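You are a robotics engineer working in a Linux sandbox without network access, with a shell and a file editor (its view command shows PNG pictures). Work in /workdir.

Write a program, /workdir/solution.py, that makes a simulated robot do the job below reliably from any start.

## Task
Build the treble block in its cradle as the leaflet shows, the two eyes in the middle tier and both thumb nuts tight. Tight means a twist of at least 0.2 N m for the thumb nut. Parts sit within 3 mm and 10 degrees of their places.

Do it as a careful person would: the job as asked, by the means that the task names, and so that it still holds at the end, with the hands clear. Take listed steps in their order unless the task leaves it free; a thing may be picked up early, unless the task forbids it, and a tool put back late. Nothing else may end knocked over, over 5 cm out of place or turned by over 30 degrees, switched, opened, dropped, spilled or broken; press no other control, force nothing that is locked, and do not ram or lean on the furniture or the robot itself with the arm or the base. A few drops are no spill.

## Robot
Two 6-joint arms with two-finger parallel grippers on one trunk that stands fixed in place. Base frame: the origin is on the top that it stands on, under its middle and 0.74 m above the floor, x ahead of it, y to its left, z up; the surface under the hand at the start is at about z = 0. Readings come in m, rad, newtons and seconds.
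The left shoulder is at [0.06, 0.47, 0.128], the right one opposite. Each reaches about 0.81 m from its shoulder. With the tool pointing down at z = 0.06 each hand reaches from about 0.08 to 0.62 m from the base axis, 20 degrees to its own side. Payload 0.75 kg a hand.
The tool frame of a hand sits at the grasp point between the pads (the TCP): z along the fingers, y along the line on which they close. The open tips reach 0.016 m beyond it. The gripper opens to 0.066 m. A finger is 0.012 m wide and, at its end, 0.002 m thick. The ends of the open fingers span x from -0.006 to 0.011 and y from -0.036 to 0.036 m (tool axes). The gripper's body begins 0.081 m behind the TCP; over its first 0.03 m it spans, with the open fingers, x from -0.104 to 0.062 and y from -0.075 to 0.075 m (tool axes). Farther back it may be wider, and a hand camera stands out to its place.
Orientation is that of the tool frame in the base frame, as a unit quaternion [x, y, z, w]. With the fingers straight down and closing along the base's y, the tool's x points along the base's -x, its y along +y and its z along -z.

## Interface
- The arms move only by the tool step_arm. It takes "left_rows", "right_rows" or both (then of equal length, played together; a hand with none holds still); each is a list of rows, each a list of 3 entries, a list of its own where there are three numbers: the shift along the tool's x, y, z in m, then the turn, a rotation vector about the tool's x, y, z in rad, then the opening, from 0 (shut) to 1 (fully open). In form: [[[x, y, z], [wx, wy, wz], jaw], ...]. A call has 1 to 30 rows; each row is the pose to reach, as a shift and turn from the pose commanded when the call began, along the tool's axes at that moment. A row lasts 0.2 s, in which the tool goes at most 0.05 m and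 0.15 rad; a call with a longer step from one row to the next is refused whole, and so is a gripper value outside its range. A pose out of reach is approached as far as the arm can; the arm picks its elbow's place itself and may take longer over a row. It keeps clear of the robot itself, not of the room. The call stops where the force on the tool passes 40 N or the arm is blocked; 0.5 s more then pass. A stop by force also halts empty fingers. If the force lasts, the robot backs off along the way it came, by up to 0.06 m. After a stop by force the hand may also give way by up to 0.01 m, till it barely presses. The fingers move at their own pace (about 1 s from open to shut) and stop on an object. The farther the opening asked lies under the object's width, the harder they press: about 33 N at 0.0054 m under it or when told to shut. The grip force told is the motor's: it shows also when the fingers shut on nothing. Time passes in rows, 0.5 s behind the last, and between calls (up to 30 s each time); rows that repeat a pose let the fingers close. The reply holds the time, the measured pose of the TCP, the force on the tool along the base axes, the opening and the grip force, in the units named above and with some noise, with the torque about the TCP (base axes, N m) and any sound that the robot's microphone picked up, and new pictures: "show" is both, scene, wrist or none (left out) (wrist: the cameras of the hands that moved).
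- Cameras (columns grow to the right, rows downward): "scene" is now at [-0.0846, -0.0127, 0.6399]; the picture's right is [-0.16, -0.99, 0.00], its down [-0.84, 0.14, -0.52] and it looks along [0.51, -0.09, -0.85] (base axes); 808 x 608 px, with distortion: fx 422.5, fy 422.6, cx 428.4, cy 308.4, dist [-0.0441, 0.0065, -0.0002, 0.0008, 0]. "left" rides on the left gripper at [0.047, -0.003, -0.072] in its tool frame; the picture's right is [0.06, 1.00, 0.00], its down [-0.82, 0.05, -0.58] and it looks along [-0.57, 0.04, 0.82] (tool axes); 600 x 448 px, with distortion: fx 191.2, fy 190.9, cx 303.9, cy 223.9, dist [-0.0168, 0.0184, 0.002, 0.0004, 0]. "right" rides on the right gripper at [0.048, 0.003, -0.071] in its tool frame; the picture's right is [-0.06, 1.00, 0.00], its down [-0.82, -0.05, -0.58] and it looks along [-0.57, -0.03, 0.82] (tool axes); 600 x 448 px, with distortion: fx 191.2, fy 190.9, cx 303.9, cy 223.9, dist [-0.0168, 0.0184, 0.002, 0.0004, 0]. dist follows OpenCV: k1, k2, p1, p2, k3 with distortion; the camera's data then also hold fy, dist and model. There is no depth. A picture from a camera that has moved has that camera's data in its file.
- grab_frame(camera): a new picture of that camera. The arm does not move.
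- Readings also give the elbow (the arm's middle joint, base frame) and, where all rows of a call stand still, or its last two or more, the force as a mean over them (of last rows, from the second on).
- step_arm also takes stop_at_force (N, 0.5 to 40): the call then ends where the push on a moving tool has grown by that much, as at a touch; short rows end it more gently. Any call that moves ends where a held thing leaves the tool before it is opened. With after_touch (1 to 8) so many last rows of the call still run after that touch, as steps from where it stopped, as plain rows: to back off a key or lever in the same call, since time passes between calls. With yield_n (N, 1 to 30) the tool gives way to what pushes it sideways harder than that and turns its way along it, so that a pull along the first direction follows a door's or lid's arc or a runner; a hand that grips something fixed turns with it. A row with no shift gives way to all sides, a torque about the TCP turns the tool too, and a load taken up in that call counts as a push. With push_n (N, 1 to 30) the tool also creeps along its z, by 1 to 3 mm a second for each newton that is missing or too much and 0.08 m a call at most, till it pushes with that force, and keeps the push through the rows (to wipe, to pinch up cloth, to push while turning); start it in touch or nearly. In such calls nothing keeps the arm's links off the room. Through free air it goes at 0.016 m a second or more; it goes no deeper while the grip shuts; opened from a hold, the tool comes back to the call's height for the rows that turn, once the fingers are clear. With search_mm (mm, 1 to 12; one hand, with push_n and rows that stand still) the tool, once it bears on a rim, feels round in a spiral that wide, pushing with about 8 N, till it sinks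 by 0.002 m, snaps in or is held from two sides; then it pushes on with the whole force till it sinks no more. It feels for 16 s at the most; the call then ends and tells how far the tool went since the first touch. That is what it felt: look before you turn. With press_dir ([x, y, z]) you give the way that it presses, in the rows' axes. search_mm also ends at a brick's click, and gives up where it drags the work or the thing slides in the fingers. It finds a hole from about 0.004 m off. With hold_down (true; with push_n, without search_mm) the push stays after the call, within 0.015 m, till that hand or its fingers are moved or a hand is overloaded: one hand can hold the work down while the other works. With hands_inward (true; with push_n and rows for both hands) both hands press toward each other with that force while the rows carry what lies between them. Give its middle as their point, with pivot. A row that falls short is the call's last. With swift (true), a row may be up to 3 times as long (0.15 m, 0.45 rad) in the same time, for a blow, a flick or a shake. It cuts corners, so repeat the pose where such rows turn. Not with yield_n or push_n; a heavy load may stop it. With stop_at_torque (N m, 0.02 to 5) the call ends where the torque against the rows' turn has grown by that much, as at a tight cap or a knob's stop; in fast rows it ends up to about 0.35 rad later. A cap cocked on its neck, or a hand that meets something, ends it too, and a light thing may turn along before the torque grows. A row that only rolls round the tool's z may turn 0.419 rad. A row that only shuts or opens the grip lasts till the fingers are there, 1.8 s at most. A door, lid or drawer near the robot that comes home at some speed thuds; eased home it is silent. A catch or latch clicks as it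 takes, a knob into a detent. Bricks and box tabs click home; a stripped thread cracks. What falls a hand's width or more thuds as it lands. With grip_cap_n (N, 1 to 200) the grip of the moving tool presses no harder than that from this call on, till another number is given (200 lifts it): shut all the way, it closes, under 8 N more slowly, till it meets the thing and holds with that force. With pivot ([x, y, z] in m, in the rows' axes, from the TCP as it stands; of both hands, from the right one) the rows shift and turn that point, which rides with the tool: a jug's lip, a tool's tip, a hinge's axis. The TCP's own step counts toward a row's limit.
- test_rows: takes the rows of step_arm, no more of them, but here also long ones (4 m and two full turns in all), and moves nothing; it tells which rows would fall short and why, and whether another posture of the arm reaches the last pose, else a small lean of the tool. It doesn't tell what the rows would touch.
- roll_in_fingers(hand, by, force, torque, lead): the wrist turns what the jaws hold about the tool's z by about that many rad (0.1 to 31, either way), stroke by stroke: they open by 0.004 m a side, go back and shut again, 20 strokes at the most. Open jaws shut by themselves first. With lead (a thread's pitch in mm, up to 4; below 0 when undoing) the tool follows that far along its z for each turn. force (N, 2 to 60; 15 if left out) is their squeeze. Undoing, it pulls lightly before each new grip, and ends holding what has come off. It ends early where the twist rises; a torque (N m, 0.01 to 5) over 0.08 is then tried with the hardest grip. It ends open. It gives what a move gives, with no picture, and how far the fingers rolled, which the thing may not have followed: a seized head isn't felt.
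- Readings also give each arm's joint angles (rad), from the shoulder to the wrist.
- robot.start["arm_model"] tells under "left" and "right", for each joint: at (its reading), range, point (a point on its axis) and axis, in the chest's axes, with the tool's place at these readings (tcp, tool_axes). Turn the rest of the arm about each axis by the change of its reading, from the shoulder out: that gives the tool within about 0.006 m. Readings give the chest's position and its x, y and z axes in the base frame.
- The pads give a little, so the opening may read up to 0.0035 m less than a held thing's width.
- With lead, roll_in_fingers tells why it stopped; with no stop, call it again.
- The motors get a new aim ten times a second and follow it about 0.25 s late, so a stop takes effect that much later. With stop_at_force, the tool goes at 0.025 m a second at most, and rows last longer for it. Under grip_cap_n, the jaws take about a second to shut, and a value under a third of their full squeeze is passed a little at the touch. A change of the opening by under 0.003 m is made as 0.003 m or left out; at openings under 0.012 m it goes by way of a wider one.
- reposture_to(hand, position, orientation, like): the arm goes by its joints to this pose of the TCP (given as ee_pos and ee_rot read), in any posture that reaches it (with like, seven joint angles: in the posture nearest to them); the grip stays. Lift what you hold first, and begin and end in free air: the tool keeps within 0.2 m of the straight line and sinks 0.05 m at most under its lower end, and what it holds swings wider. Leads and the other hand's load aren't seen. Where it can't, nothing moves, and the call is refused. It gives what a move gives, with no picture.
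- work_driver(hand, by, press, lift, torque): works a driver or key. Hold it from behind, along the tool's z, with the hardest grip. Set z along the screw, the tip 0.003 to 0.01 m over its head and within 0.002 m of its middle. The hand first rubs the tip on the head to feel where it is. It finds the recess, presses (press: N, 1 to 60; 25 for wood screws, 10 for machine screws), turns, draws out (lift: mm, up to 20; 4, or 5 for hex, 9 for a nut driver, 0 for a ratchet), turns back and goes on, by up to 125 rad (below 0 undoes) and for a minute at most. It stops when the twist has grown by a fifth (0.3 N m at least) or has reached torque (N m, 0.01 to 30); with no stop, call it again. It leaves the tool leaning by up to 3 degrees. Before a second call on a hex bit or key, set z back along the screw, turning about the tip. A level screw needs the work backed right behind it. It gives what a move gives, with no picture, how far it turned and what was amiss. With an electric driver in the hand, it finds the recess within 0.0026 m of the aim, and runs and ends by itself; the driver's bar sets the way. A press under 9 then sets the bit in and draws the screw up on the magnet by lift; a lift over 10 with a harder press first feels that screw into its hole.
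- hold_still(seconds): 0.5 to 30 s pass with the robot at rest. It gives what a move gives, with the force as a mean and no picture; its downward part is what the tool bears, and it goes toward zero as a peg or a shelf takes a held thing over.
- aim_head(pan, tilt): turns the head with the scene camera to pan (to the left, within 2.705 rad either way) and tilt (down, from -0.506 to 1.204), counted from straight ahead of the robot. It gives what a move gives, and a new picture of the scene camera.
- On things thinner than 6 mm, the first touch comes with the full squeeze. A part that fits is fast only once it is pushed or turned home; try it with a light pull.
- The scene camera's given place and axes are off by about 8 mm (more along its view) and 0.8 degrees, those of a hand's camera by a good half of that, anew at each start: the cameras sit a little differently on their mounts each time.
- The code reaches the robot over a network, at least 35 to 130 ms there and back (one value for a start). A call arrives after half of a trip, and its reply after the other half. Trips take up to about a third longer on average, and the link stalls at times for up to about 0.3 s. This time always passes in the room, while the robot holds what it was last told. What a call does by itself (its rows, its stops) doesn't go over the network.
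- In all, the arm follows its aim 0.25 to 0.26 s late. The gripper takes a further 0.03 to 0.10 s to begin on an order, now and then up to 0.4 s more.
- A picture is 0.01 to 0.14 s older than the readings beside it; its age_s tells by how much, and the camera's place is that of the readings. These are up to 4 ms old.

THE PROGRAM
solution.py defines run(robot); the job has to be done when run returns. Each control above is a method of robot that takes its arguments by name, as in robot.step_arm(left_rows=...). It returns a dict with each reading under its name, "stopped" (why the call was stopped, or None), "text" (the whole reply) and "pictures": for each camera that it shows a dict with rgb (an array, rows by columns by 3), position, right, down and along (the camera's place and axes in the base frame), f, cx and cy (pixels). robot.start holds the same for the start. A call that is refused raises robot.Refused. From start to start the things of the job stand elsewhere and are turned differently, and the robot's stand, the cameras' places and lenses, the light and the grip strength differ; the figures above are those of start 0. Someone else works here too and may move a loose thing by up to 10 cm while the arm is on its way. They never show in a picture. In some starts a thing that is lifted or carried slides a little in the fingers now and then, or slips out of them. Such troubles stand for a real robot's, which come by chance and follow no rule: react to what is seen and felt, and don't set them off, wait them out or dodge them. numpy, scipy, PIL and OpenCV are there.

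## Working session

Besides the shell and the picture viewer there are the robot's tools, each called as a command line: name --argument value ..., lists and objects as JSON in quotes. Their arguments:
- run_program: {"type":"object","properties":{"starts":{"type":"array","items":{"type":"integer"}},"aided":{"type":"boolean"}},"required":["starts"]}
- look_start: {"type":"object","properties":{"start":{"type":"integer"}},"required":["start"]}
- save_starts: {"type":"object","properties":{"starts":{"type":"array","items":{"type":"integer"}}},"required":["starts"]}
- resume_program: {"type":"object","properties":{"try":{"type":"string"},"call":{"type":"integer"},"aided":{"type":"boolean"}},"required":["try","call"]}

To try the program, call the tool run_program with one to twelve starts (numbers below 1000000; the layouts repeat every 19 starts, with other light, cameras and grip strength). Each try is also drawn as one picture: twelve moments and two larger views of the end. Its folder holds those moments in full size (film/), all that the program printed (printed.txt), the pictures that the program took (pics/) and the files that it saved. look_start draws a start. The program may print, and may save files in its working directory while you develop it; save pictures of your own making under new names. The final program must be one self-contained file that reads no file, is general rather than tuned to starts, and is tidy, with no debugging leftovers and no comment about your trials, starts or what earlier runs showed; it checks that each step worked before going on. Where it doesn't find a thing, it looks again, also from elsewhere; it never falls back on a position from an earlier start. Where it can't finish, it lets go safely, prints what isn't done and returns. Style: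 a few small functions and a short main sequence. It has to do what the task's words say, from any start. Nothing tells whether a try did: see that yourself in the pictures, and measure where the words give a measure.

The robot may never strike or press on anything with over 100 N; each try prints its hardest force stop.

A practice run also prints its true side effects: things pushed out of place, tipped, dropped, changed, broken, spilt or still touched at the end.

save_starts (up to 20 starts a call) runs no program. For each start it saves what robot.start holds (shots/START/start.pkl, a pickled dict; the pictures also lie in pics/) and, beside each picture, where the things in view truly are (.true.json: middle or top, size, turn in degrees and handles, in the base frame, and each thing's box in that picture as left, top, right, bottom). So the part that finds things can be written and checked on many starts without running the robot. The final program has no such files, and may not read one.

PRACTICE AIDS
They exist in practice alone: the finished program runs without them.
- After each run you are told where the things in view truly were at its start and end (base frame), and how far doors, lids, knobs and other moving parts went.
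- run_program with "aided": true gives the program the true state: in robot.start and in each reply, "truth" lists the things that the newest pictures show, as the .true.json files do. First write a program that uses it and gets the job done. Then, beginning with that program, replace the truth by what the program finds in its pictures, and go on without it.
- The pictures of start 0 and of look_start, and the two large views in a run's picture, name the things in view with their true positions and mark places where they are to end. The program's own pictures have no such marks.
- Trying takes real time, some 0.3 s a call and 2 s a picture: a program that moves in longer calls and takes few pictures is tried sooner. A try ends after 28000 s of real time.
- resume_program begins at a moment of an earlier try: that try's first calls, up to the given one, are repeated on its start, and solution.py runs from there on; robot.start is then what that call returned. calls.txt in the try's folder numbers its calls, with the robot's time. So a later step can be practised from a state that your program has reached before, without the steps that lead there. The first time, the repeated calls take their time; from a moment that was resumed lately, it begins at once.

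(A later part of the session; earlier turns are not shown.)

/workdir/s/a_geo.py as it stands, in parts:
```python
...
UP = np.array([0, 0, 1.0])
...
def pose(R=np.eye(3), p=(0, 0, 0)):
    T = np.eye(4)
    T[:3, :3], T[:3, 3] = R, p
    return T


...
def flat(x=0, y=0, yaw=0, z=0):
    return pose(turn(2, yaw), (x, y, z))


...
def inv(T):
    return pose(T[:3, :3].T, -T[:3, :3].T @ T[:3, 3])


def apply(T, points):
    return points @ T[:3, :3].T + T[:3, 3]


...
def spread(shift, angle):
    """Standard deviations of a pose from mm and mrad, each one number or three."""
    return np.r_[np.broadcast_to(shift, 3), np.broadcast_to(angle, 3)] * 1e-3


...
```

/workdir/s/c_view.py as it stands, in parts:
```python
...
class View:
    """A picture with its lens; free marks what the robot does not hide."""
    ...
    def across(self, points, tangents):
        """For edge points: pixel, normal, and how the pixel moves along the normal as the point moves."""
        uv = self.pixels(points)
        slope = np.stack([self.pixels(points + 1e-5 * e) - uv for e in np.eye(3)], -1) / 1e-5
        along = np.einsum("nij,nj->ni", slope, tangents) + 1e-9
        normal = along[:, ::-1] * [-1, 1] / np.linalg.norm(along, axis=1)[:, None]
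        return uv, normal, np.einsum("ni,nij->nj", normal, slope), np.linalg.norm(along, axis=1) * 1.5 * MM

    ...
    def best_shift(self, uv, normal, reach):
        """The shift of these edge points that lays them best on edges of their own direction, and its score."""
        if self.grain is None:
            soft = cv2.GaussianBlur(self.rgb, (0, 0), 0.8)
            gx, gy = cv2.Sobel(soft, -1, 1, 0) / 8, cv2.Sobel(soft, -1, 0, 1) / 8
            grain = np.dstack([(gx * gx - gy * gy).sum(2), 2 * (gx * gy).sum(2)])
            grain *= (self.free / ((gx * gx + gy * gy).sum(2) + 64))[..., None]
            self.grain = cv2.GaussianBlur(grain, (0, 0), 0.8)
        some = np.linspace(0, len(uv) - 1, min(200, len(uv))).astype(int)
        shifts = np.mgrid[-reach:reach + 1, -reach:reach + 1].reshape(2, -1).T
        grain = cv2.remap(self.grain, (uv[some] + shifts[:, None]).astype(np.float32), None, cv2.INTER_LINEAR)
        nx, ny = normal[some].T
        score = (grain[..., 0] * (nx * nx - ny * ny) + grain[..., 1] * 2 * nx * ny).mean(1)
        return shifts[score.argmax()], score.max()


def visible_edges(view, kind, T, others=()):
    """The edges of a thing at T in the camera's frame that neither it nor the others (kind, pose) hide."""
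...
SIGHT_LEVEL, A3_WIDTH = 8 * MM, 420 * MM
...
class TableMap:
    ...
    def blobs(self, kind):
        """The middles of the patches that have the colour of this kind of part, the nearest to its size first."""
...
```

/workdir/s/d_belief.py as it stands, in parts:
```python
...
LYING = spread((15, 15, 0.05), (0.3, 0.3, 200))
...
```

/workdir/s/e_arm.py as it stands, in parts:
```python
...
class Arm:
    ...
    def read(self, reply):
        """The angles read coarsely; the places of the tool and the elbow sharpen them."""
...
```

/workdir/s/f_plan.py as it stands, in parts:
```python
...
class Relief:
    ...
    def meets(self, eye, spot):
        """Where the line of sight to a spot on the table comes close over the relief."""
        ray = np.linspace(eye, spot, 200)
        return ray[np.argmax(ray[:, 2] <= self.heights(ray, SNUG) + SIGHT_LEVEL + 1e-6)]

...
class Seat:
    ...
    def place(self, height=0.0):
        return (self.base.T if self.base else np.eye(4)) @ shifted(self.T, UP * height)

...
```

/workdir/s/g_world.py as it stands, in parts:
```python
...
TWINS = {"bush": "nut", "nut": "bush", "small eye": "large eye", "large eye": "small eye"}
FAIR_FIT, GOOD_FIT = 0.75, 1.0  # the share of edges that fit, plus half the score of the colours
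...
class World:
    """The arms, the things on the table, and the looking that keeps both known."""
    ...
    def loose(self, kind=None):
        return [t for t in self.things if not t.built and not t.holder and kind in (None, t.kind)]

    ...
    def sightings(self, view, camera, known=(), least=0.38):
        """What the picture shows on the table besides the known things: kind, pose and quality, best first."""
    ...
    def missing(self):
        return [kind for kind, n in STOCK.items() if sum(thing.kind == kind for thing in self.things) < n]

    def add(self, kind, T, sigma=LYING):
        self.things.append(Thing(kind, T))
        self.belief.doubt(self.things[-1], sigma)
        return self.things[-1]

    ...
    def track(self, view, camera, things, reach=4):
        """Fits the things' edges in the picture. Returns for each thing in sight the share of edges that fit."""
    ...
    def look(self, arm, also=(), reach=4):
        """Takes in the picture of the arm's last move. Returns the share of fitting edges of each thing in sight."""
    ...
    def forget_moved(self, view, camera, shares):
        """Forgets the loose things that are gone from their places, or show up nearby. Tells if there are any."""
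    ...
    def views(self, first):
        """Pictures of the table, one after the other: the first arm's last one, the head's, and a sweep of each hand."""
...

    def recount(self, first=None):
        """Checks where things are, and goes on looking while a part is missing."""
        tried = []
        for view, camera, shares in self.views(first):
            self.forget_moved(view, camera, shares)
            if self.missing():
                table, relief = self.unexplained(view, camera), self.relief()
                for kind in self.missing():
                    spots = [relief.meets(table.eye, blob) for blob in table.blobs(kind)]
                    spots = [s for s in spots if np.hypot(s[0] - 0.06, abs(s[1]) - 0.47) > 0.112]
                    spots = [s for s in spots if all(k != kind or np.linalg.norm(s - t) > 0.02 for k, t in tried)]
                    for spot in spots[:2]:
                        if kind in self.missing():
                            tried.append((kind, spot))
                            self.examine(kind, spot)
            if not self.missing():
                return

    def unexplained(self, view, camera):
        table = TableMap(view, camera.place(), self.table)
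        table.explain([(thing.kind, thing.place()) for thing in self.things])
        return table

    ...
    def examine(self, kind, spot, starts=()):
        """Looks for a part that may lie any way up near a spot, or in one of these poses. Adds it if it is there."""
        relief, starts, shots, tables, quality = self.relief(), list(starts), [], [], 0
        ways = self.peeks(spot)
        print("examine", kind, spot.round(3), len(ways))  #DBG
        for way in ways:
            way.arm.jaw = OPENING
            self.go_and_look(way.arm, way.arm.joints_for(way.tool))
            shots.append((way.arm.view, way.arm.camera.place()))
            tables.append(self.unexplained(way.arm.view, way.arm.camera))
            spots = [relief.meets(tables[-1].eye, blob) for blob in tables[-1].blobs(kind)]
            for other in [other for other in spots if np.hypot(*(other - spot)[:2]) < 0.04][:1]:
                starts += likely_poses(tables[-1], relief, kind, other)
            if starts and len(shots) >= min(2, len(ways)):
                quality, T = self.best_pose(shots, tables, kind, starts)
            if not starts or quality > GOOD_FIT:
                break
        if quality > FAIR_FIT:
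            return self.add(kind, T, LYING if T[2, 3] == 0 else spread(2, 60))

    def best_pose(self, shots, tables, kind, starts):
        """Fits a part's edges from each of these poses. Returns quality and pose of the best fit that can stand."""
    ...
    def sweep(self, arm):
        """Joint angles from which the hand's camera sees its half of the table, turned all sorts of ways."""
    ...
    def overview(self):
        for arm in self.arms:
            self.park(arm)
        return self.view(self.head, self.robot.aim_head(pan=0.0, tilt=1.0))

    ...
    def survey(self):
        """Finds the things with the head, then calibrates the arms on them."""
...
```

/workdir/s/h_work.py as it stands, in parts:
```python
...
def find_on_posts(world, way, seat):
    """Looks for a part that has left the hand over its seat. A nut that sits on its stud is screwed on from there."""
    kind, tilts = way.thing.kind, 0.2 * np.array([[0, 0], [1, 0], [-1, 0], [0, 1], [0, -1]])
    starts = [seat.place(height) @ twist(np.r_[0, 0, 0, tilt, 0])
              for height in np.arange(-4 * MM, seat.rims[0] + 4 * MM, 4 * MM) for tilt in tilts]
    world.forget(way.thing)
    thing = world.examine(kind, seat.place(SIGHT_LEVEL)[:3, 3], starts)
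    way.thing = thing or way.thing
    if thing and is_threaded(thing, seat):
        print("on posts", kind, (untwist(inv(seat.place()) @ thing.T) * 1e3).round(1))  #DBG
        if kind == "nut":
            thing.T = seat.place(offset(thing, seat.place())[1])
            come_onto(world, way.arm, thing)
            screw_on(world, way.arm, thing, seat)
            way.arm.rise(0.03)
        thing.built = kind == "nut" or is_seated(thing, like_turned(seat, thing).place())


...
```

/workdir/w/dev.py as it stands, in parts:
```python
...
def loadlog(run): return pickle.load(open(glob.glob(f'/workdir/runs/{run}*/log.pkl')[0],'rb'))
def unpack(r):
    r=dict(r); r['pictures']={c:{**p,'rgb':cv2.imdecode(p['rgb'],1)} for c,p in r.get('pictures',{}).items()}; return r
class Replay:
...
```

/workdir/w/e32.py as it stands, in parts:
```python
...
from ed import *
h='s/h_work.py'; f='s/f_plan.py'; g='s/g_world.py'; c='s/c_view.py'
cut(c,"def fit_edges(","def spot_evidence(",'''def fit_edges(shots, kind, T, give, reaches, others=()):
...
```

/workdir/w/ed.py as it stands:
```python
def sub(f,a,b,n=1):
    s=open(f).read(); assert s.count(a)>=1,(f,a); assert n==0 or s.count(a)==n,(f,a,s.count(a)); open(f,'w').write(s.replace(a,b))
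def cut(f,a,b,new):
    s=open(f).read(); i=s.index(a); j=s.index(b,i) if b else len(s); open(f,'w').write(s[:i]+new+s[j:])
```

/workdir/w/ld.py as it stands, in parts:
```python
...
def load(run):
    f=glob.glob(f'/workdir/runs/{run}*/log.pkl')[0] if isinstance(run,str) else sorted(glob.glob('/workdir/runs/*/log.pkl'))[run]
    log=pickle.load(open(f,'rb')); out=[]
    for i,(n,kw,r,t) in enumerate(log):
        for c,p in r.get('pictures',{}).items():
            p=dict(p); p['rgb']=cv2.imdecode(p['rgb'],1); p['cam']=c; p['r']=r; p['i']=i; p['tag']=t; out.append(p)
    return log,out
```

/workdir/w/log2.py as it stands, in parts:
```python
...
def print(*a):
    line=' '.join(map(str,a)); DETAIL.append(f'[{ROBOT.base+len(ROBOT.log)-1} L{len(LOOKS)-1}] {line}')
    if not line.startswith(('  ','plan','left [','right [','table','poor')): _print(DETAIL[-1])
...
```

View /workdir/runs/039_start149/film.png

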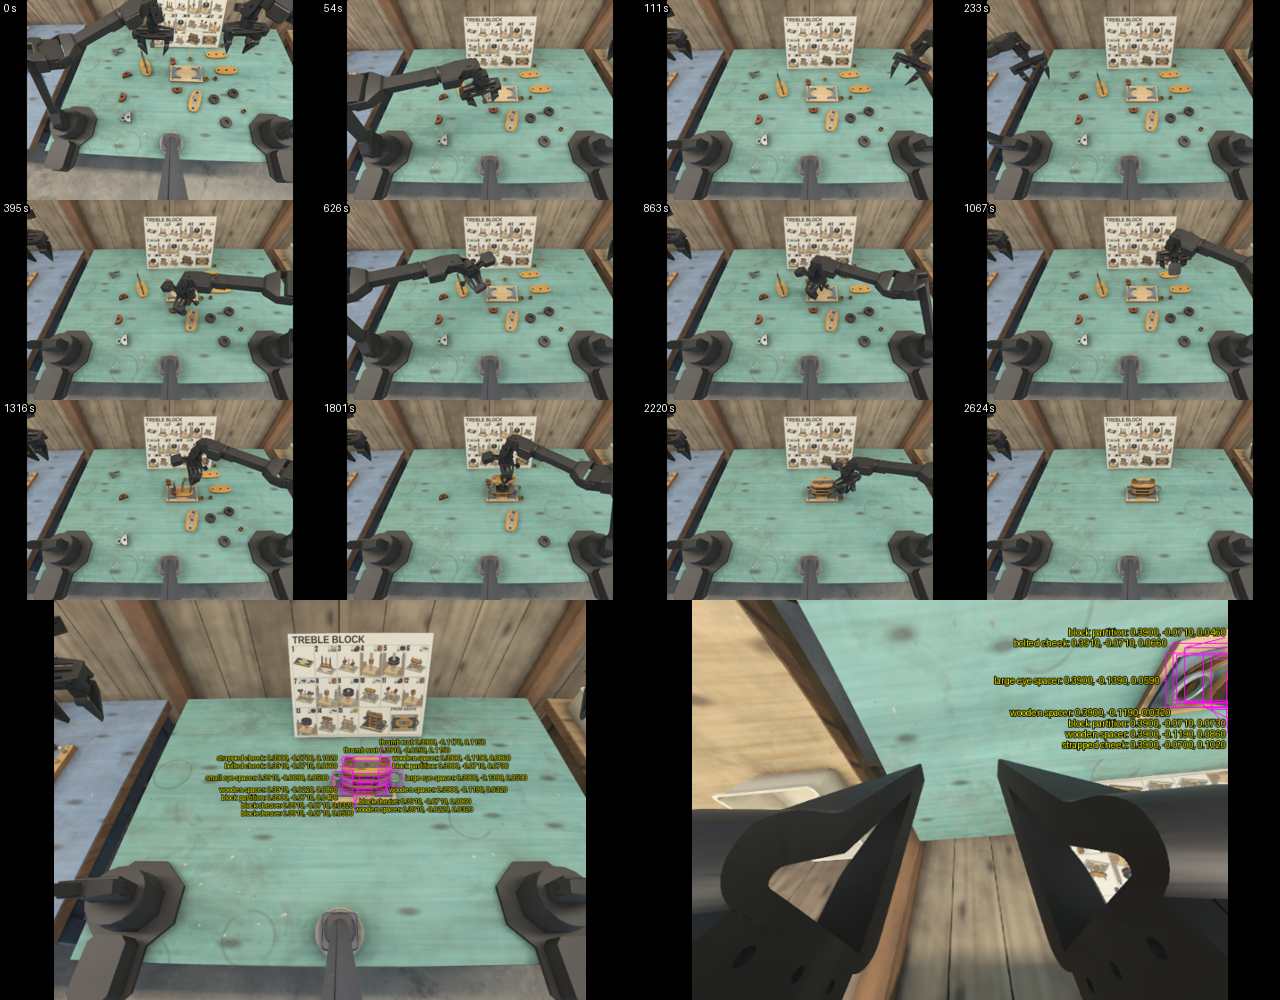

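```bash
cd /workdir && for d in runs/03*; do [ -f $d/detail.txt ] && grep -h "\] fit " $d/detail.txt | sed "s|^|$(basename $d) |" ; done | grep -v start149 | cut -c1-130; grep -B8 -A14 "bush has slipped" runs/039_start137/detail.txt | cut -c1-160
```

```text
031_start41 [335 L10] fit sheave 1.15 (array([ 0.388, -0.015,  0.09 ]), 'tilt 1')
031_start41 [345 L12] fit sheave 1.08 (array([ 0.388, -0.016,  0.087]), 'tilt 5')
031_start41 [355 L14] fit sheave 1.05 (array([ 0.388, -0.017,  0.088]), 'tilt 7')
031_start41 [365 L16] fit sheave 1.09 (array([ 0.389, -0.016,  0.087]), 'tilt 5')
031_start41 [380 L21] fit sheave 1.15 (array([ 0.389, -0.015,  0.086]), 'tilt 0')
033_start35 [38 L1] fit bush 1.29 (array([ 0.622, -0.308,  0.   ]), 'tilt 0')
033_start35 [125 L39] fit bush 0.85 (array([ 0.388, -0.08 ,  0.03 ]), 'tilt 87')
033_start35 [126 L40] fit bush 0.75 (array([ 0.392, -0.072,  0.022]), 'tilt 3')
033_start35 [321 L115] fit wooden spacer 1.44 (array([0.477, 0.009, 0.   ]), 'tilt 0')
033_start35 [334 L120] fit wooden spacer 1.45 (array([ 0.487, -0.019,  0.   ]), 'tilt 0')
033_start47 [106 L29] fit bush 0.59 (array([ 0.346, -0.051,  0.04 ]), 'tilt 83')
033_start47 [107 L30] fit bush 0.49 (array([ 0.357, -0.044,  0.036]), 'tilt 70')
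033_start47 [114 L32] fit strapped cheek 1.26 (array([0.314, 0.223, 0.   ]), 'tilt 0')
033_start47 [119 L34] fit bush 0.82 (array([ 0.341, -0.024,  0.026]), 'tilt 71')
033_start47 [120 L35] fit bush 0.67 (array([ 0.341, -0.024,  0.024]), 'tilt 70')
033_start47 [132 L41] fit bush 0.72 (array([ 0.349, -0.051,  0.038]), 'tilt 88')
033_start47 [134 L42] fit bush 0.66 (array([ 0.351, -0.02 ,  0.031]), 'tilt 90')
033_start47 [145 L47] fit bush 1.22 (array([0.301, 0.048, 0.022]), 'tilt 89')
033_start47 [158 L52] fit bush 1.34 (array([0.235, 0.153, 0.   ]), 'tilt 0')
033_start47 [213 L76] fit sheave 0.00 False
033_start47 [215 L77] fit sheave 0.00 False
033_start47 [219 L79] fit sheave 0.00 False
033_start47 [220 L80] fit sheave 0.00 False
033_start47 [224 L83] fit sheave 0.00 False
033_start47 [226 L84] fit sheave 0.00 False
033_start47 [231 L87] fit sheave 0.00 False
033_start47 [233 L88] fit sheave 0.00 False
033_start47 [236 L91] fit sheave 0.00 False
033_start47 [238 L92] fit sheave 0.00 False
033_start47 [249 L97] fit sheave 1.22 (array([0.155, 0.041, 0.011]), 'tilt 28')
033_start47 [268 L102] fit bush 0.86 (array([ 0.335, -0.039,  0.028]), 'tilt 82')
033_start47 [269 L103] fit bush 0.66 (array([ 0.335, -0.038,  0.028]), 'tilt 80')
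033_start47 [286 L111] fit bush 0.68 (array([ 0.341, -0.039,  0.034]), 'tilt 67')
033_start47 [288 L112] fit bush 0.66 (array([ 0.354, -0.038,  0.03 ]), 'tilt 89')
033_start47 [312 L122] fit bush 0.66 (array([ 0.341, -0.043,  0.037]), 'tilt 82')
033_start47 [313 L123] fit bush 0.57 (array([ 0.351, -0.035,  0.049]), 'tilt 88')
033_start47 [344 L133] fit bush 0.59 (array([ 0.346, -0.034,  0.048]), 'tilt 86')
033_start47 [345 L134] fit bush 0.65 (array([ 0.332, -0.002,  0.054]), 'tilt 89')
033_start47 [368 L146] fit bush 0.68 (array([ 0.347, -0.054,  0.053]), 'tilt 84')
033_start47 [369 L147] fit bush 0.59 (array([ 0.34 , -0.05 ,  0.049]), 'tilt 70')
033_start47 [432 L177] fit partition 0.10 (array([ 0.342, -0.016,  0.03 ]), 'tilt 6')
033_start47 [433 L178] fit partition 0.03 (array([ 0.342, -0.016,  0.03 ]), 'tilt 2')
033_start47 [440 L180] fit partition 1.42 (array([ 0.458, -0.011,  0.   ]), 'tilt 0')
033_start47 [451 L183] fit bush 0.18 (array([ 0.349, -0.056,  0.033]), 'tilt 84')
033_start47 [452 L184] fit bush 0.53 (array([ 0.316, -0.046,  0.04 ]), 'tilt 87')
033_start47 [463 L190] fit bush 0.56 (array([0.333, 0.011, 0.052]), 'tilt 80')
033_start47 [465 L191] fit bush 0.34 (array([0.315, 0.041, 0.048]), 'tilt 79')
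033_start47 [479 L197] fit bush 0.55 (array([0.34 , 0.022, 0.052]), 'tilt 90')
033_start47 [480 L198] fit bush 0.00 False
033_start47 [484 L200] fit bush 1.27 (array([0.155, 0.051, 0.   ]), 'tilt 0')
033_start47 [522 L212] fit small eye 1.25 (array([0.177, 0.068, 0.   ]), 'tilt 0')
033_start47 [525 L214] fit bush 1.29 (array([0.139, 0.031, 0.   ]), 'tilt 0')
033_start47 [566 L229] fit large eye 1.37 (array([0.484, 0.015, 0.01 ]), 'tilt 1')
033_start47 [609 L242] fit bush 1.32 (array([0.137, 0.031, 0.   ]), 'tilt 0')
033_start47 [652 L259] fit partition 1.33 (array([ 0.461, -0.012,  0.   ]), 'tilt 0')
033_start47 [687 L271] fit wooden spacer 1.43 (array([0.246, 0.327, 0.   ]), 'tilt 0')
035_start119 [38 L1] fit large eye 1.30 (array([0.55 , 0.327, 0.   ]), 'tilt 0')
035_start119 [63 L14] fit wooden spacer 1.40 (array([0.434, 0.144, 0.   ]), 'tilt 0')
036_start129 [77 L18] fit wooden spacer 1.37 (array([0.031, 0.196, 0.   ]), 'tilt 0')
037_start128 [154 L55] fit small eye 1.19 (array([0.373, 0.229, 0.   ]), 'tilt 0')
037_start128 [179 L66] fit small eye 1.39 (array([ 0.191, -0.064,  0.   ]), 'tilt 0')
037_start130 [115 L33] fit sheave 1.40 (array([ 0.324, -0.326,  0.   ]), 'tilt 0')
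037_start130 [323 L122] fit bush 1.33 (array([ 0.619, -0.305,  0.   ]), 'tilt 0')
037_start130 [417 L164] fit nut 0.43 (array([ 0.389, -0.024,  0.106]), 'tilt 11')
037_start130 [423 L166] fit nut 0.82 (array([ 0.499, -0.017,  0.016]), 'tilt 92')
037_start132 [49 L6] fit bolted cheek 1.36 (array([0.538, 0.114, 0.   ]), 'tilt 0')
037_start132 [64 L13] fit bolted cheek 1.13 (array([0.551, 0.104, 0.   ]), 'tilt 0')
037_start132 [90 L29] fit bolted cheek 0.00 False
037_start132 [104 L39] fit bolted cheek 0.62 (array([0.54 , 0.03 , 0.036]), 'tilt 75')
037_start132 [136 L56] fit bolted cheek 0.00 False
037_start132 [150 L66] fit bolted cheek 0.00 False
039_start135 [354 L136] fit nut 1.33 (array([ 0.348, -0.356,  0.   ]), 'tilt 0')
039_start137 [104 L31] fit bush 1.40 (array([0.108, 0.095, 0.   ]), 'tilt 0')
039_start151 [200 L72] fit large eye 1.26 (array([0.304, 0.285, 0.   ]), 'tilt 0')
[84 L23]   lower 19 [-0.3 -0.7 -0.   2.2  3.8 -2.3] [ 1.2 -4.5  5.1]
[85 L23]   lower 0 [-0.  -0.5 -0.1  1.9  2.5 -1.7] [ 2.  -5.3  5.9]
[87 L24]   put [ -0.2  -0.1   0.   -3.1  -0.4 -13.8] share 0.91
[88 L24]   STEP 3 bush
[88 L24] plan bush 2.8 left direct w 19 lean -35 drop 0 take 0.3 put 0.7 [0.11 0.1 ]
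[91 L25]   pick [0.6 0.1 0.1] share 0.90
[92 L26]   pick [-1.3  0.7  1.1] share 0.55
[93 L26]   width 18.6 of 19.4 27.4
[95 L28] Trying again, as the bush has slipped
[100 L29] examine bush [0.108 0.096 0.008] 3
[104 L31] fit bush 1.40 (array([0.108, 0.095, 0.   ]), 'tilt 0')
[104 L31] plan bush 2.8 left direct w 19 lean -5 drop 6 take 0.2 put 2.6 [0.11 0.1 ]
[107 L32]   pick [-0.7 -0.5 -0.3] share 0.88
[108 L33]   pick [-1.  -0.3  0.7] share 0.57
[109 L33]   width 18.6 of 19.4 27.2
[113 L36]   line 88 [-0.5 -0.  -0.7  6.   1.8  4.8] 0.81
[114 L36]   lower 74 [-0.2  0.3 -0.1  4.7 -1.2  3.6] [ 1.9 -4.3  5.9]
[115 L36]   lower 57 [ 0.5  0.2  0.6  4.9 -1.6  1.7] [ 1.7 -3.7  6.7]
[116 L36]   lower 40 [ 0.5  0.3 -0.3  5.5  0.8 -0.1] [ 1.5 -2.9  5.7]
[117 L36]   lower 23 [ 0.3  0.5  0.5  2.7 -0.7  0.3] [ 2.5 -3.6  5.4]
[118 L36]   lower 6 [ 0.9  0.2  0.8  1.9 -0.1 -0.9] [ 2.2 -4.6  5.9]
[120 L37]   put [ -0.   -0.1  -0.   21.8 -11.7   0. ] share 0.84
[121 L37]   STEP 4 sheave
```

```bash
cd /workdir && cat w/lk.py; cat w/t36.py; cat w/snap.py; ls w | tr '\n' ' '
```

```text
"""lk.py RUN [idx ...]: list the looks of a run or draw some."""
from dev import *
run=sys.argv[1]; log=loadlog(run); L=pickle.load(open(glob.glob(f'runs/{run}*/looks.pkl')[0],'rb'))
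args=[a for a in sys.argv[2:] if not a.startswith('-')]; raw='-r' in sys.argv; full='-f' in sys.argv
if not args:
    for i,(n,side,cam,th,free,tool) in enumerate(L):
        print(i,n,side[0],(tool[:3,3]*1e3).round().astype(int),' '.join(f"{k[:3]}{'H' if h else 'B' if b else ''}:{s:.2f}" for k,T,s,h,b in th if s is not None and (h or b or s<.5 or k=='cradle')))
else:
    ims=[]
    for i in map(int,args):
        n,side,cam,th,free,tool=L[i]; v=View(unpack(log[n][2])['pictures'][side]); v.free=cv2.imdecode(free,0)
        im=draw(v,[] if raw else [(k,inv(cam)@T) for k,T,s,h,b in th if np.linalg.norm(T[:3,3]-cam[:3,3])<.35],*((1,None) if full else (2,(170,70,440,330))),gamma=.7)
        cv2.putText(im,str(i),(5,20),0,.7,(0,255,255),2); ims.append(im)
    cv2.imwrite('w/a.png',grid(ims,min(3,len(ims))))
"""offline on-posts fit: t36.py RUN STEPSNAP idx,idx"""
from dev import *
run=sys.argv[1]; log=loadlog(run); L=pickle.load(open(glob.glob(f'runs/{run}*/looks.pkl')[0],'rb'))
class Cam:
    arm=None
    def __init__(s,T): s.T=T
    def place(s): return s.T
ims=[]; step=steps()[int(sys.argv[2])]; kind=step[0]
for job in sys.argv[3:]:
    idx=list(map(int,job.split(',')))
    w=World.__new__(World); w.table=TABLE; w.leaflet=None
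    w.things=[Thing(k,T) for k,T,s,h,b in L[idx[0]][3]]
    seat=seat_for(w,*step); spot=seat.place(SIGHT_LEVEL)[:3,3]; tilts=0.2 * np.array([[0, 0], [1, 0], [-1, 0], [0, 1], [0, -1]])
    starts = [seat.place(height) @ twist(np.r_[0, 0, 0, tilt, 0]) for height in np.arange(-4 * MM, seat.rims[0] + 4 * MM, 4 * MM) for tilt in tilts]
    relief=w.relief(); shots=[]; tables=[]; t0=time.time()
    for i in idx:
        n,side,cam,th,free,tool=L[i]; v=View(unpack(log[n][2])['pictures'][side]); v.free=cv2.imdecode(free,0)
        shots.append((v,cam)); tables.append(w.unexplained(v,Cam(cam)))
        spots=[relief.meets(tables[-1].eye,b) for b in tables[-1].blobs(kind)]
        near=[s for s in spots if np.hypot(*(s-spot)[:2])<.04]; print(' blobs',len(spots),np.round(near,3).tolist())
        if near: starts+=likely_poses(tables[-1],relief,kind,near[0])
    t1=time.time(); q,T=w.best_pose(shots,tables,kind,starts) if starts else (0,None); print(' time %.1f %.1f'%(t1-t0,time.time()-t1), T is not None and (untwist(inv(seat.place())@T)*1e3).round(1))
    for v,cam in shots: ims.append(draw(v,[(kind,inv(cam)@T)] if T is not None else [],1.5,(150,40,450,340),gamma=.7))
cv2.imwrite('w/a.png',grid(ims,min(4,len(ims))))
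"""load a snapshot of a run offline"""
from dev import *
import io
class _U(pickle.Unpickler):
    def persistent_load(s,n): return None if n in('robot','none','reply') else globals()[n]
def snap(run,k): return _U(io.BytesIO(pickle.load(open(glob.glob(f'runs/{run}*/states.pkl')[0],'rb'))[k][1])).load()
a.png arm1.py arm2.py b.png ba006.pkl ba007.pkl ba1.py ba2.py calls.py cams.pkl cols.pkl dev.py e30.py e31.py e32.py ed.py jt.py kin0.py layouts.pkl ld.py lib0.py lk.py log.py log2.py m0.png m1.png m2.png m3.png m4.png o1.txt o2.txt over.pkl plot.py rect.py scenecams.pkl snap.py src t1.py t10.py t11.py t12.py t13.py t14.py t15.py t16.py t17.py t18.py t19.py t2.py t20.py t3.py t30.py t31.py t32.py t33.py t34.py t35.py t36.py t37.py t38.py t39.py t4.py t40.py t41.py t42.py t43.py t5.py t6.py t7.py t8.py t9.py things016.pkl tr.py vis1.py z_keep.py zoom.py 
```

```bash
cd /workdir && python3 w/lk.py 039_start137 25 26 27 33 34 35 && cp w/a.png w/b.png && python3 w/lk.py 039_start137 25 26 27 33 34 35 -r && python3 w/lk.py 039_start137 | sed -n 24,38p
```

```text
23 80 l [330  32 130] wooH:0.86 cra:0.97 bolB:0.86
24 87 l [329  32  56] cra:0.95 bolB:0.89
25 91 l [115  93  57] 
26 92 l [113  94  18] 
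27 94 l [113  92  48] busH:0.50
28 95 l [276  93 159] cra:0.95 bolB:0.89 busH:0.41
29 100 l [111  93  50] 
30 102 l [113  84  75] cra:0.92
31 104 l [100 107  77] 
32 107 l [108  92  57] cra:0.77 bolB:0.46
33 108 l [107  92  18] 
34 110 l [108  92  49] cra:0.36 bolB:0.69 busH:0.65
35 112 l [279  90 158] cra:0.94 bolB:0.83 busH:0.85
36 113 l [336  78 130] cra:0.95 bolB:0.88 busH:0.81
37 120 l [337  78  63] cra:0.89 bolB:0.86
```

View /workdir/w/b.png

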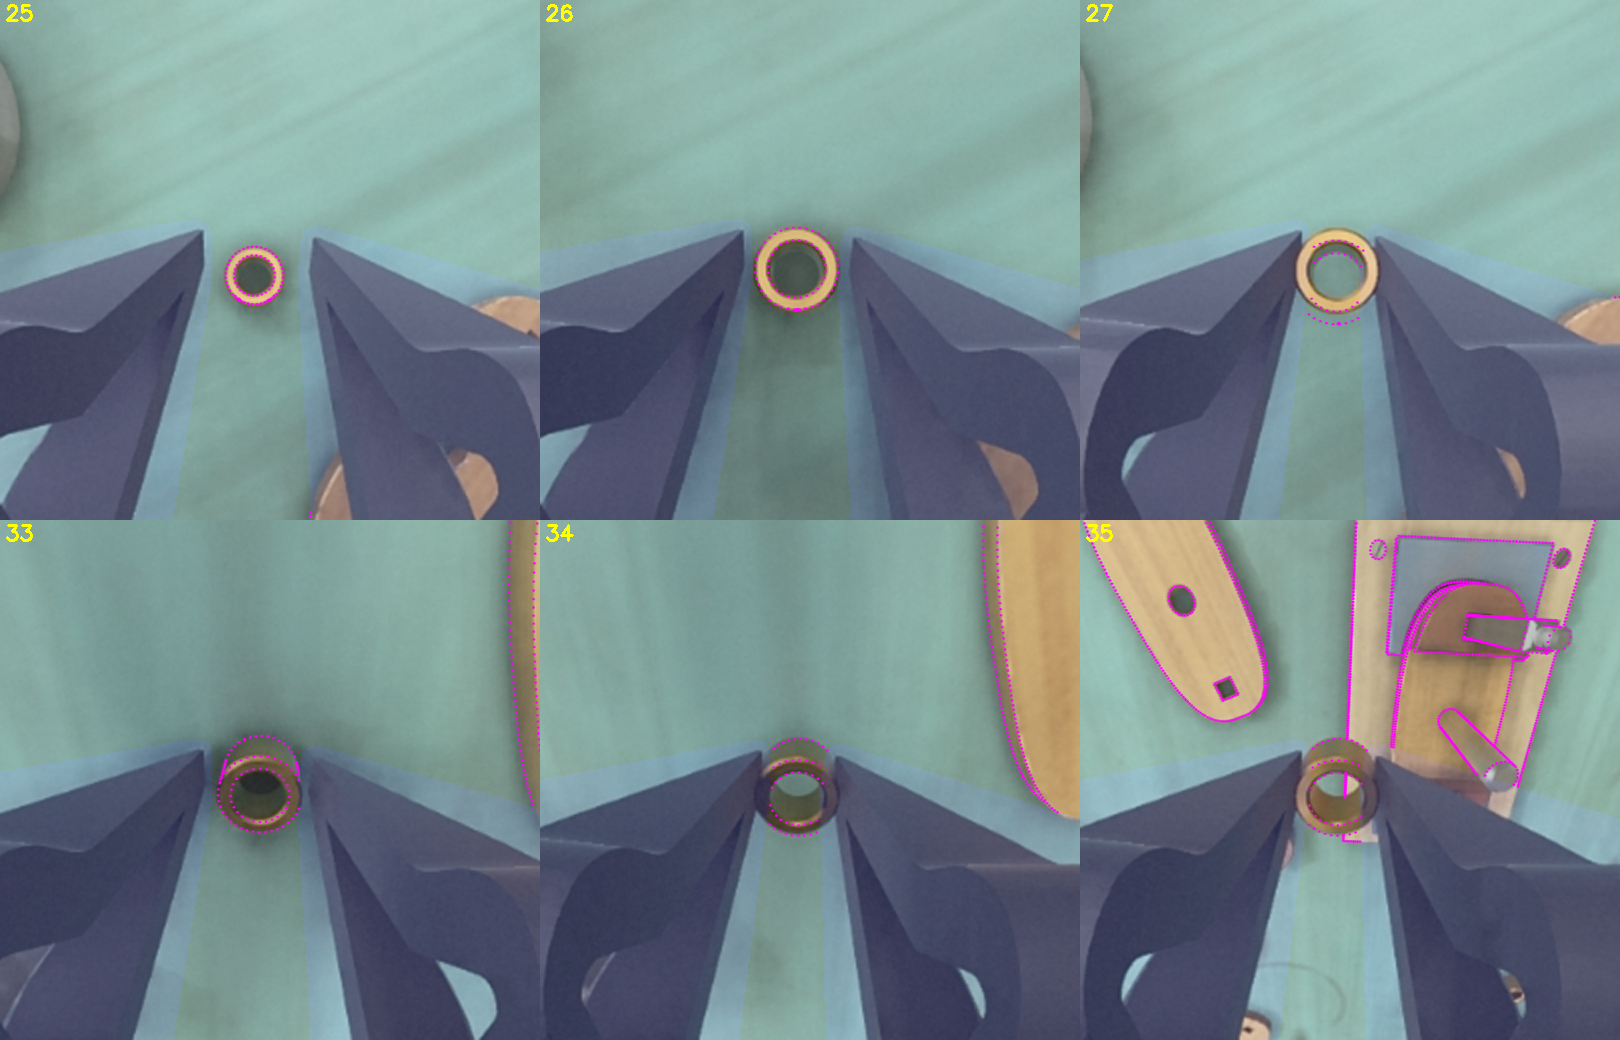

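```bash
cd /workdir && cat w/dev.py | head -40; cat > w/t50.py <<'E'
from dev import *
run='039_start137'; log=loadlog(run); L=pickle.load(open(glob.glob(f'runs/{run}*/looks.pkl')[0],'rb'))
n0,side,cam0,th0,free0,tool0=L[26]
T0=[T for k,T,s,h,b in th0 if k=='bush' and abs(T[0,3]-.11)<.02][0]
n,side,cam,th,free,tool=L[27]; v=View(unpack(log[n][2])['pictures'][side]); v.free=cv2.imdecode(free,0)
T=inv(cam0)@T0
e=visible_edges(v,'bush',T); print(len(e))
uv,normal=v.across(apply(T,e[:,:3]),e[:,3:]@T[:3,:3].T)[:2]
print(v.best_shift(uv,normal,7))
shifts=np.mgrid[-7:8,-7:8].reshape(2,-1).T
g=cv2.remap(v.grain,(uv+shifts[:,None]).astype(np.float32),None,cv2.INTER_LINEAR); nx,ny=normal.T
sc=(g[...,0]*(nx*nx-ny*ny)+g[...,1]*2*nx*ny).mean(1).reshape(15,15).T
print((sc*100).round().astype(int))
E
python3 w/t50.py
```

```text
import sys,glob,pickle,json,time; sys.path.insert(0,'/workdir/w')
from plot import *
def _src(upto='z'): return ''.join(open(f).read() for f in sorted(glob.glob('/workdir/s/[a-z]_*.py')) if f.split('/')[-1][0]<=upto)
exec(compile(_src(),'src','exec')); open('/workdir/w/src','w').write(_src())
np.set_printoptions(precision=3, suppress=True, linewidth=170)
NAME={'block partition':'partition','block sheave':'sheave','sheave bush':'bush','large eye spacer':'large eye','small eye spacer':'small eye','thumb nut':'nut'}
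OFF={'wooden spacer':3,'large eye':22.7,'small eye':15.7}
def truth(tr): return [(NAME.get(t['name'],t['name']),flat(*t['centre'][:2],np.radians(t['yaw']),t['foot_top_z'][0])@flat(-OFF.get(NAME.get(t['name'],t['name']),0)*MM)) for t in tr]
def draw(v,bodies,scale=2,box=None,col=(255,0,255),gamma=1):
    x0,y0,x1,y1=box or (0,0,v.rgb.shape[1],v.rgb.shape[0])
    im=v.rgb[y0:y1,x0:x1,::-1].copy(); im[v.free[y0:y1,x0:x1]==0,0]+=25
    im=cv2.resize((np.clip(im/255,0,1)**gamma*255).astype(np.uint8),None,fx=scale,fy=scale,interpolation=cv2.INTER_CUBIC)
    for i,(k,T) in enumerate(bodies):
        e=visible_edges(v,k,T,bodies[:i]+bodies[i+1:])
        for u in (v.pixels(apply(T,e[:,:3]))-[x0,y0]+.5)*scale-.5: cv2.circle(im,tuple(np.round(u*8).astype(int)),5,col,-1,cv2.LINE_AA,3)
    return im
def loadlog(run): return pickle.load(open(glob.glob(f'/workdir/runs/{run}*/log.pkl')[0],'rb'))
def unpack(r):
    r=dict(r); r['pictures']={c:{**p,'rgb':cv2.imdecode(p['rgb'],1)} for c,p in r.get('pictures',{}).items()}; return r
class Replay:
    class Refused(Exception): pass
    def __init__(s,run): s.log=loadlog(run); s.start=unpack(s.log[0][2]); s.i=0
    def __getattr__(s,name):
        def call(**kw):
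            want=kw.get('show','none')!='none'
            s.i+=1
            if s.i>=len(s.log): raise StopIteration
            while name=='step_arm' and want and not s.log[s.i][2]['pictures'] and len(s.log[s.i][1].get('left_rows',s.log[s.i][1].get('right_rows',[])))==30: s.i+=1
            assert s.log[s.i][0]==name,(s.i,name,s.log[s.i][0])
            return unpack(s.log[s.i][2])
        return call
61
(array([0, 7]), np.float64(0.36120946069500526))
[[-7 -6 -5 -2  1  4  6  7  7  6  5  2 -1 -3 -5]
 [-5 -4 -3 -1  1  3  5  6  7  8  7  5  3  1 -1]
 [ 1  0  0  1  2  3  4  5  7  8  8  7  6  6  5]
 [ 8  7  7  8  7  5  5  5  6  8 10 11 11 12 10]
 [ 9 12 14 16 15 12 10  9  9 11 15 16 15 13  9]
 [ 6  9 14 18 19 19 19 19 18 17 18 16 13  9  4]
 [ 5  7 10 14 19 23 27 28 25 21 17 12  8  5  2]
 [ 5  7 10 14 19 25 29 30 27 23 18 12  8  5  2]
 [ 6  8 11 16 21 26 29 30 27 23 19 14 10  6  3]
 [ 8  9 12 16 19 24 28 28 25 22 18 15 11  8  5]
 [12 13 15 17 18 21 24 25 22 20 18 16 15 13 10]
 [16 17 19 21 22 23 24 24 23 23 22 21 20 18 15]
 [17 19 22 25 27 29 30 29 29 29 27 25 23 20 17]
 [15 18 22 26 30 33 35 35 34 33 29 26 23 19 16]
 [14 17 21 25 29 34 36 36 34 31 27 24 21 17 14]]
```

```bash
cd /workdir && python3 - <<'E'
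import sys; sys.path.insert(0,'w')
from ed import *
sub('s/c_view.py','''        score = (grain[..., 0] * (nx * nx - ny * ny) + grain[..., 1] * 2 * nx * ny).mean(1)
''','''        score = (grain[..., 0] * (nx * nx - ny * ny) + grain[..., 1] * 2 * nx * ny).mean(1)
        score *= 1 - 0.25 * (shifts ** 2).sum(1) / reach ** 2  # a ring also half fits a wall's thickness aside
''')
cut('s/g_world.py','    def recount(self, first=None):','    def unexplained(self',
'''    def leads(self, first):
        """Kinds and spots worth a close look. Mere patches of a missing part's colour wait till after a sweep."""
        patches = []
        for view, camera, shares in self.views(first):
            self.forget_moved(view, camera, shares)
            if self.missing():
                table, relief = self.unexplained(view, camera), self.relief()
                patches += [(kind, relief.meets(table.eye, blob)) for kind in self.missing()
                            for blob in table.blobs(kind)[:3]]
                for kind, T, _ in self.sightings(view, camera, self.things):
                    yield from ((alike, apply(T, UP * SIGHT_LEVEL)) for alike in (kind, TWINS.get(kind)))
                yield from patches if camera is self.head else ()
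            if not self.missing():
                return
        yield from patches

    def recount(self, first=None):
        """Checks where things are, and goes on looking while a part is missing. A fair fit is the last resort."""
        tried = []
        for kind, spot in self.leads(first):
            new = all(other != kind or np.linalg.norm(spot - at) > 0.02 for other, at, *_ in tried)
            if kind in self.missing() and new and np.hypot(spot[0] - 0.06, abs(spot[1]) - 0.47) > 0.112:
                tried.append((kind, spot, *self.examine(kind, spot)))
                self.adopt(kind, *tried[-1][2:], GOOD_FIT)
        for kind, _, quality, T in sorted(tried, key=lambda fit: -fit[2]):
            if quality <= GOOD_FIT:
                self.adopt(kind, quality, T, FAIR_FIT)

    def adopt(self, kind, quality, T, least):
        if quality > least and kind in self.missing():
            return self.add(kind, T, LYING if T[2, 3] == 0 else spread(2, 60))

''')
sub('s/g_world.py','''        """Looks for a part that may lie any way up near a spot, or in one of these poses. Adds it if it is there."""
        relief, starts, shots, tables, quality = self.relief(), list(starts), [], [], 0
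''','''        """Looks for a part that may lie any way up near a spot, or in one of these poses. Returns quality and pose."""
        relief, starts, shots, tables, fit = self.relief(), list(starts), [], [], (0, None)
''')
sub('s/g_world.py','''                quality, T = self.best_pose(shots, tables, kind, starts)
            if not starts or quality > GOOD_FIT:
                break
        if quality > FAIR_FIT:
            return self.add(kind, T, LYING if T[2, 3] == 0 else spread(2, 60))
''','''                fit = self.best_pose(shots, tables, kind, starts)
            if not starts or fit[0] > GOOD_FIT:
                break
        return fit
''')
sub('s/h_work.py','''    thing = world.examine(kind, seat.place(SIGHT_LEVEL)[:3, 3], starts)
''','''    thing = world.adopt(kind, *world.examine(kind, seat.place(SIGHT_LEVEL)[:3, 3], starts), FAIR_FIT)
''')
E
grep -n "examine" s/*.py; ./mk
```

```text
s/g_world.py:225:                tried.append((kind, spot, *self.examine(kind, spot)))
s/g_world.py:253:    def examine(self, kind, spot, starts=()):
s/g_world.py:257:        print("examine", kind, spot.round(3), len(ways))  #DBG
s/h_work.py:344:    thing = world.adopt(kind, *world.examine(kind, seat.place(SIGHT_LEVEL)[:3, 3], starts), FAIR_FIT)
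```

```bash
cd /workdir && cat > w/t51.py <<'E'
from dev import *
r=Replay('039_start149'); w=World(r)
calls=[]
def examine(self,kind,spot,starts=()):
    print('EXAMINE',kind,spot.round(3)); return (0.8,flat(.3,.3)) if len(calls)==0 and not calls.append(1) else (0,None)
World.examine=examine
log=r.log; L=pickle.load(open(glob.glob('runs/039_start149/looks.pkl')[0],'rb'))
def views(self,first):
    view=self.overview(); yield view,self.head,self.track(view,self.head,self.loose())
    for i in range(2,32):
        name,kw,rep,_=log[i]
        for arm in self.arms:
            if arm.side in rep['pictures'] and name=='step_arm':
                for a in self.arms: a.read(unpack(rep))
                sh=self.look(arm); print('view',i); yield arm.view,arm.camera,sh
World.views=views
t=time.time(); w.survey(); print(w.missing(),time.time()-t,[(t.kind,t.T[:2,3]) for t in w.things if t.kind=='bush'])
E
python3 w/t51.py 2>&1 | tail -90 | cut -c1-150
```

```text
table [ 0.002 -0.704  0.78   0.545] [ 0.581 -0.288  0.581  0.132] ['bush']
left [-18.9  -1.8  -6.6  35.  -13.6  25.7] [ 0.   0.5 -1.1 -3.4 -1.   0. ] [-1.1 -1.3 -1.2  4.7  4.6  0.8] [ 0.3 -0.1  0.8  1.2  0.4  0.6] [ 3.1  3.7 
right [-10.8   4.5   7.    3.8  13.  -41.3] [ 0.  -0.3 -0.4 -2.  -0.1  0. ] [-1.  -1.   0.2 -2.8 -4.3 -1.4] [ 0.  -0.1 -0.3 -0.9  0.1 -0. ] [ 3.5  2.6
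EXAMINE bush [ 0.621 -0.309  0.008]
EXAMINE bush [ 0.509 -0.231  0.008]
EXAMINE bush [ 0.511 -0.289  0.008]
EXAMINE bush [ 0.332 -0.062  0.008]
Traceback (most recent call last):
  File "/workdir/w/t51.py", line 17, in <module>
    t=time.time(); w.survey(); print(w.missing(),time.time()-t,[(t.kind,t.T[:2,3]) for t in w.things if t.kind=='bush'])
                   ~~~~~~~~^^
  File "src", line 1477, in survey
  File "src", line 1344, in recount
  File "src", line 1328, in leads
  File "/workdir/w/t51.py", line 15, in views
    sh=self.look(arm); print('view',i); yield arm.view,arm.camera,sh
  File "src", line 1285, in look
AttributeError: 'World' object has no attribute 'debug'
```

```bash
cd /workdir && sed -i 's/^World.views=views/World.views=views; World.debug=lambda *a:None/' w/t51.py && python3 w/t51.py 2>&1 | tail -90 | cut -c1-150 | tr '\n' ';'; ./mk
```

```text
table [ 0.002 -0.704  0.78   0.545] [ 0.581 -0.288  0.581  0.132] ['bush'];left [-18.9  -1.8  -6.6  35.  -13.6  25.7] [ 0.   0.5 -1.1 -3.4 -1.   0. ] [-1.1 -1.3 -1.2  4.7  4.6  0.8] [ 0.3 -0.1  0.8  1.2  0.4  0.6] [ 3.1  3.7 ;right [-10.8   4.5   7.    3.8  13.  -41.3] [ 0.  -0.3 -0.4 -2.  -0.1  0. ] [-1.  -1.   0.2 -2.8 -4.3 -1.4] [ 0.  -0.1 -0.3 -0.9  0.1 -0. ] [ 3.5  2.6;EXAMINE bush [ 0.621 -0.309  0.008];EXAMINE bush [ 0.509 -0.231  0.008];EXAMINE bush [ 0.511 -0.289  0.008];EXAMINE bush [ 0.332 -0.062  0.008];view 7;view 8;view 9;view 10;view 11;view 12;view 13;view 14;view 15;view 16;view 17;view 20;view 21;view 22;view 23;view 24;view 25;view 26;view 27;view 28;view 29;view 30;EXAMINE bush [0.472 0.182 0.021];EXAMINE bush [0.478 0.198 0.008];EXAMINE bush [0.438 0.196 0.008];EXAMINE bush [0.392 0.179 0.008];EXAMINE bush [0.383 0.151 0.03 ];EXAMINE bush [0.424 0.167 0.031];EXAMINE bush [0.366 0.148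 0.008];EXAMINE bush [ 0.331 -0.104  0.008];EXAMINE bush [ 0.333 -0.038  0.008];EXAMINE bush [ 0.389 -0.296  0.008];EXAMINE bush [ 0.409 -0.24   0.008];EXAMINE bush [0.375 0.018 0.01 ];EXAMINE bush [ 0.221 -0.106  0.022];EXAMINE bush [ 0.529 -0.199  0.008];EXAMINE bush [ 0.244 -0.091  0.009];EXAMINE bush [0.39  0.149 0.073];EXAMINE bush [0.434 0.166 0.078];EXAMINE bush [ 0.435 -0.167  0.008];EXAMINE bush [ 0.537 -0.267  0.018];EXAMINE bush [ 0.421 -0.265  0.018];EXAMINE bush [ 0.252 -0.152  0.009];EXAMINE bush [ 0.517 -0.31   0.008];EXAMINE bush [ 0.437 -0.011  0.02 ];EXAMINE bush [ 0.39  -0.318  0.008];EXAMINE bush [ 0.411 -0.302  0.017];EXAMINE bush [ 0.562 -0.288  0.017];EXAMINE bush [0.469 0.146 0.008];EXAMINE bush [ 0.282 -0.122  0.012];[] 43.192556381225586 [('bush', array([ 0.167, -0.355])), ('bush', array([ 0.359, -0.235])), ('bush', array([0.3, 0.3]))];
```

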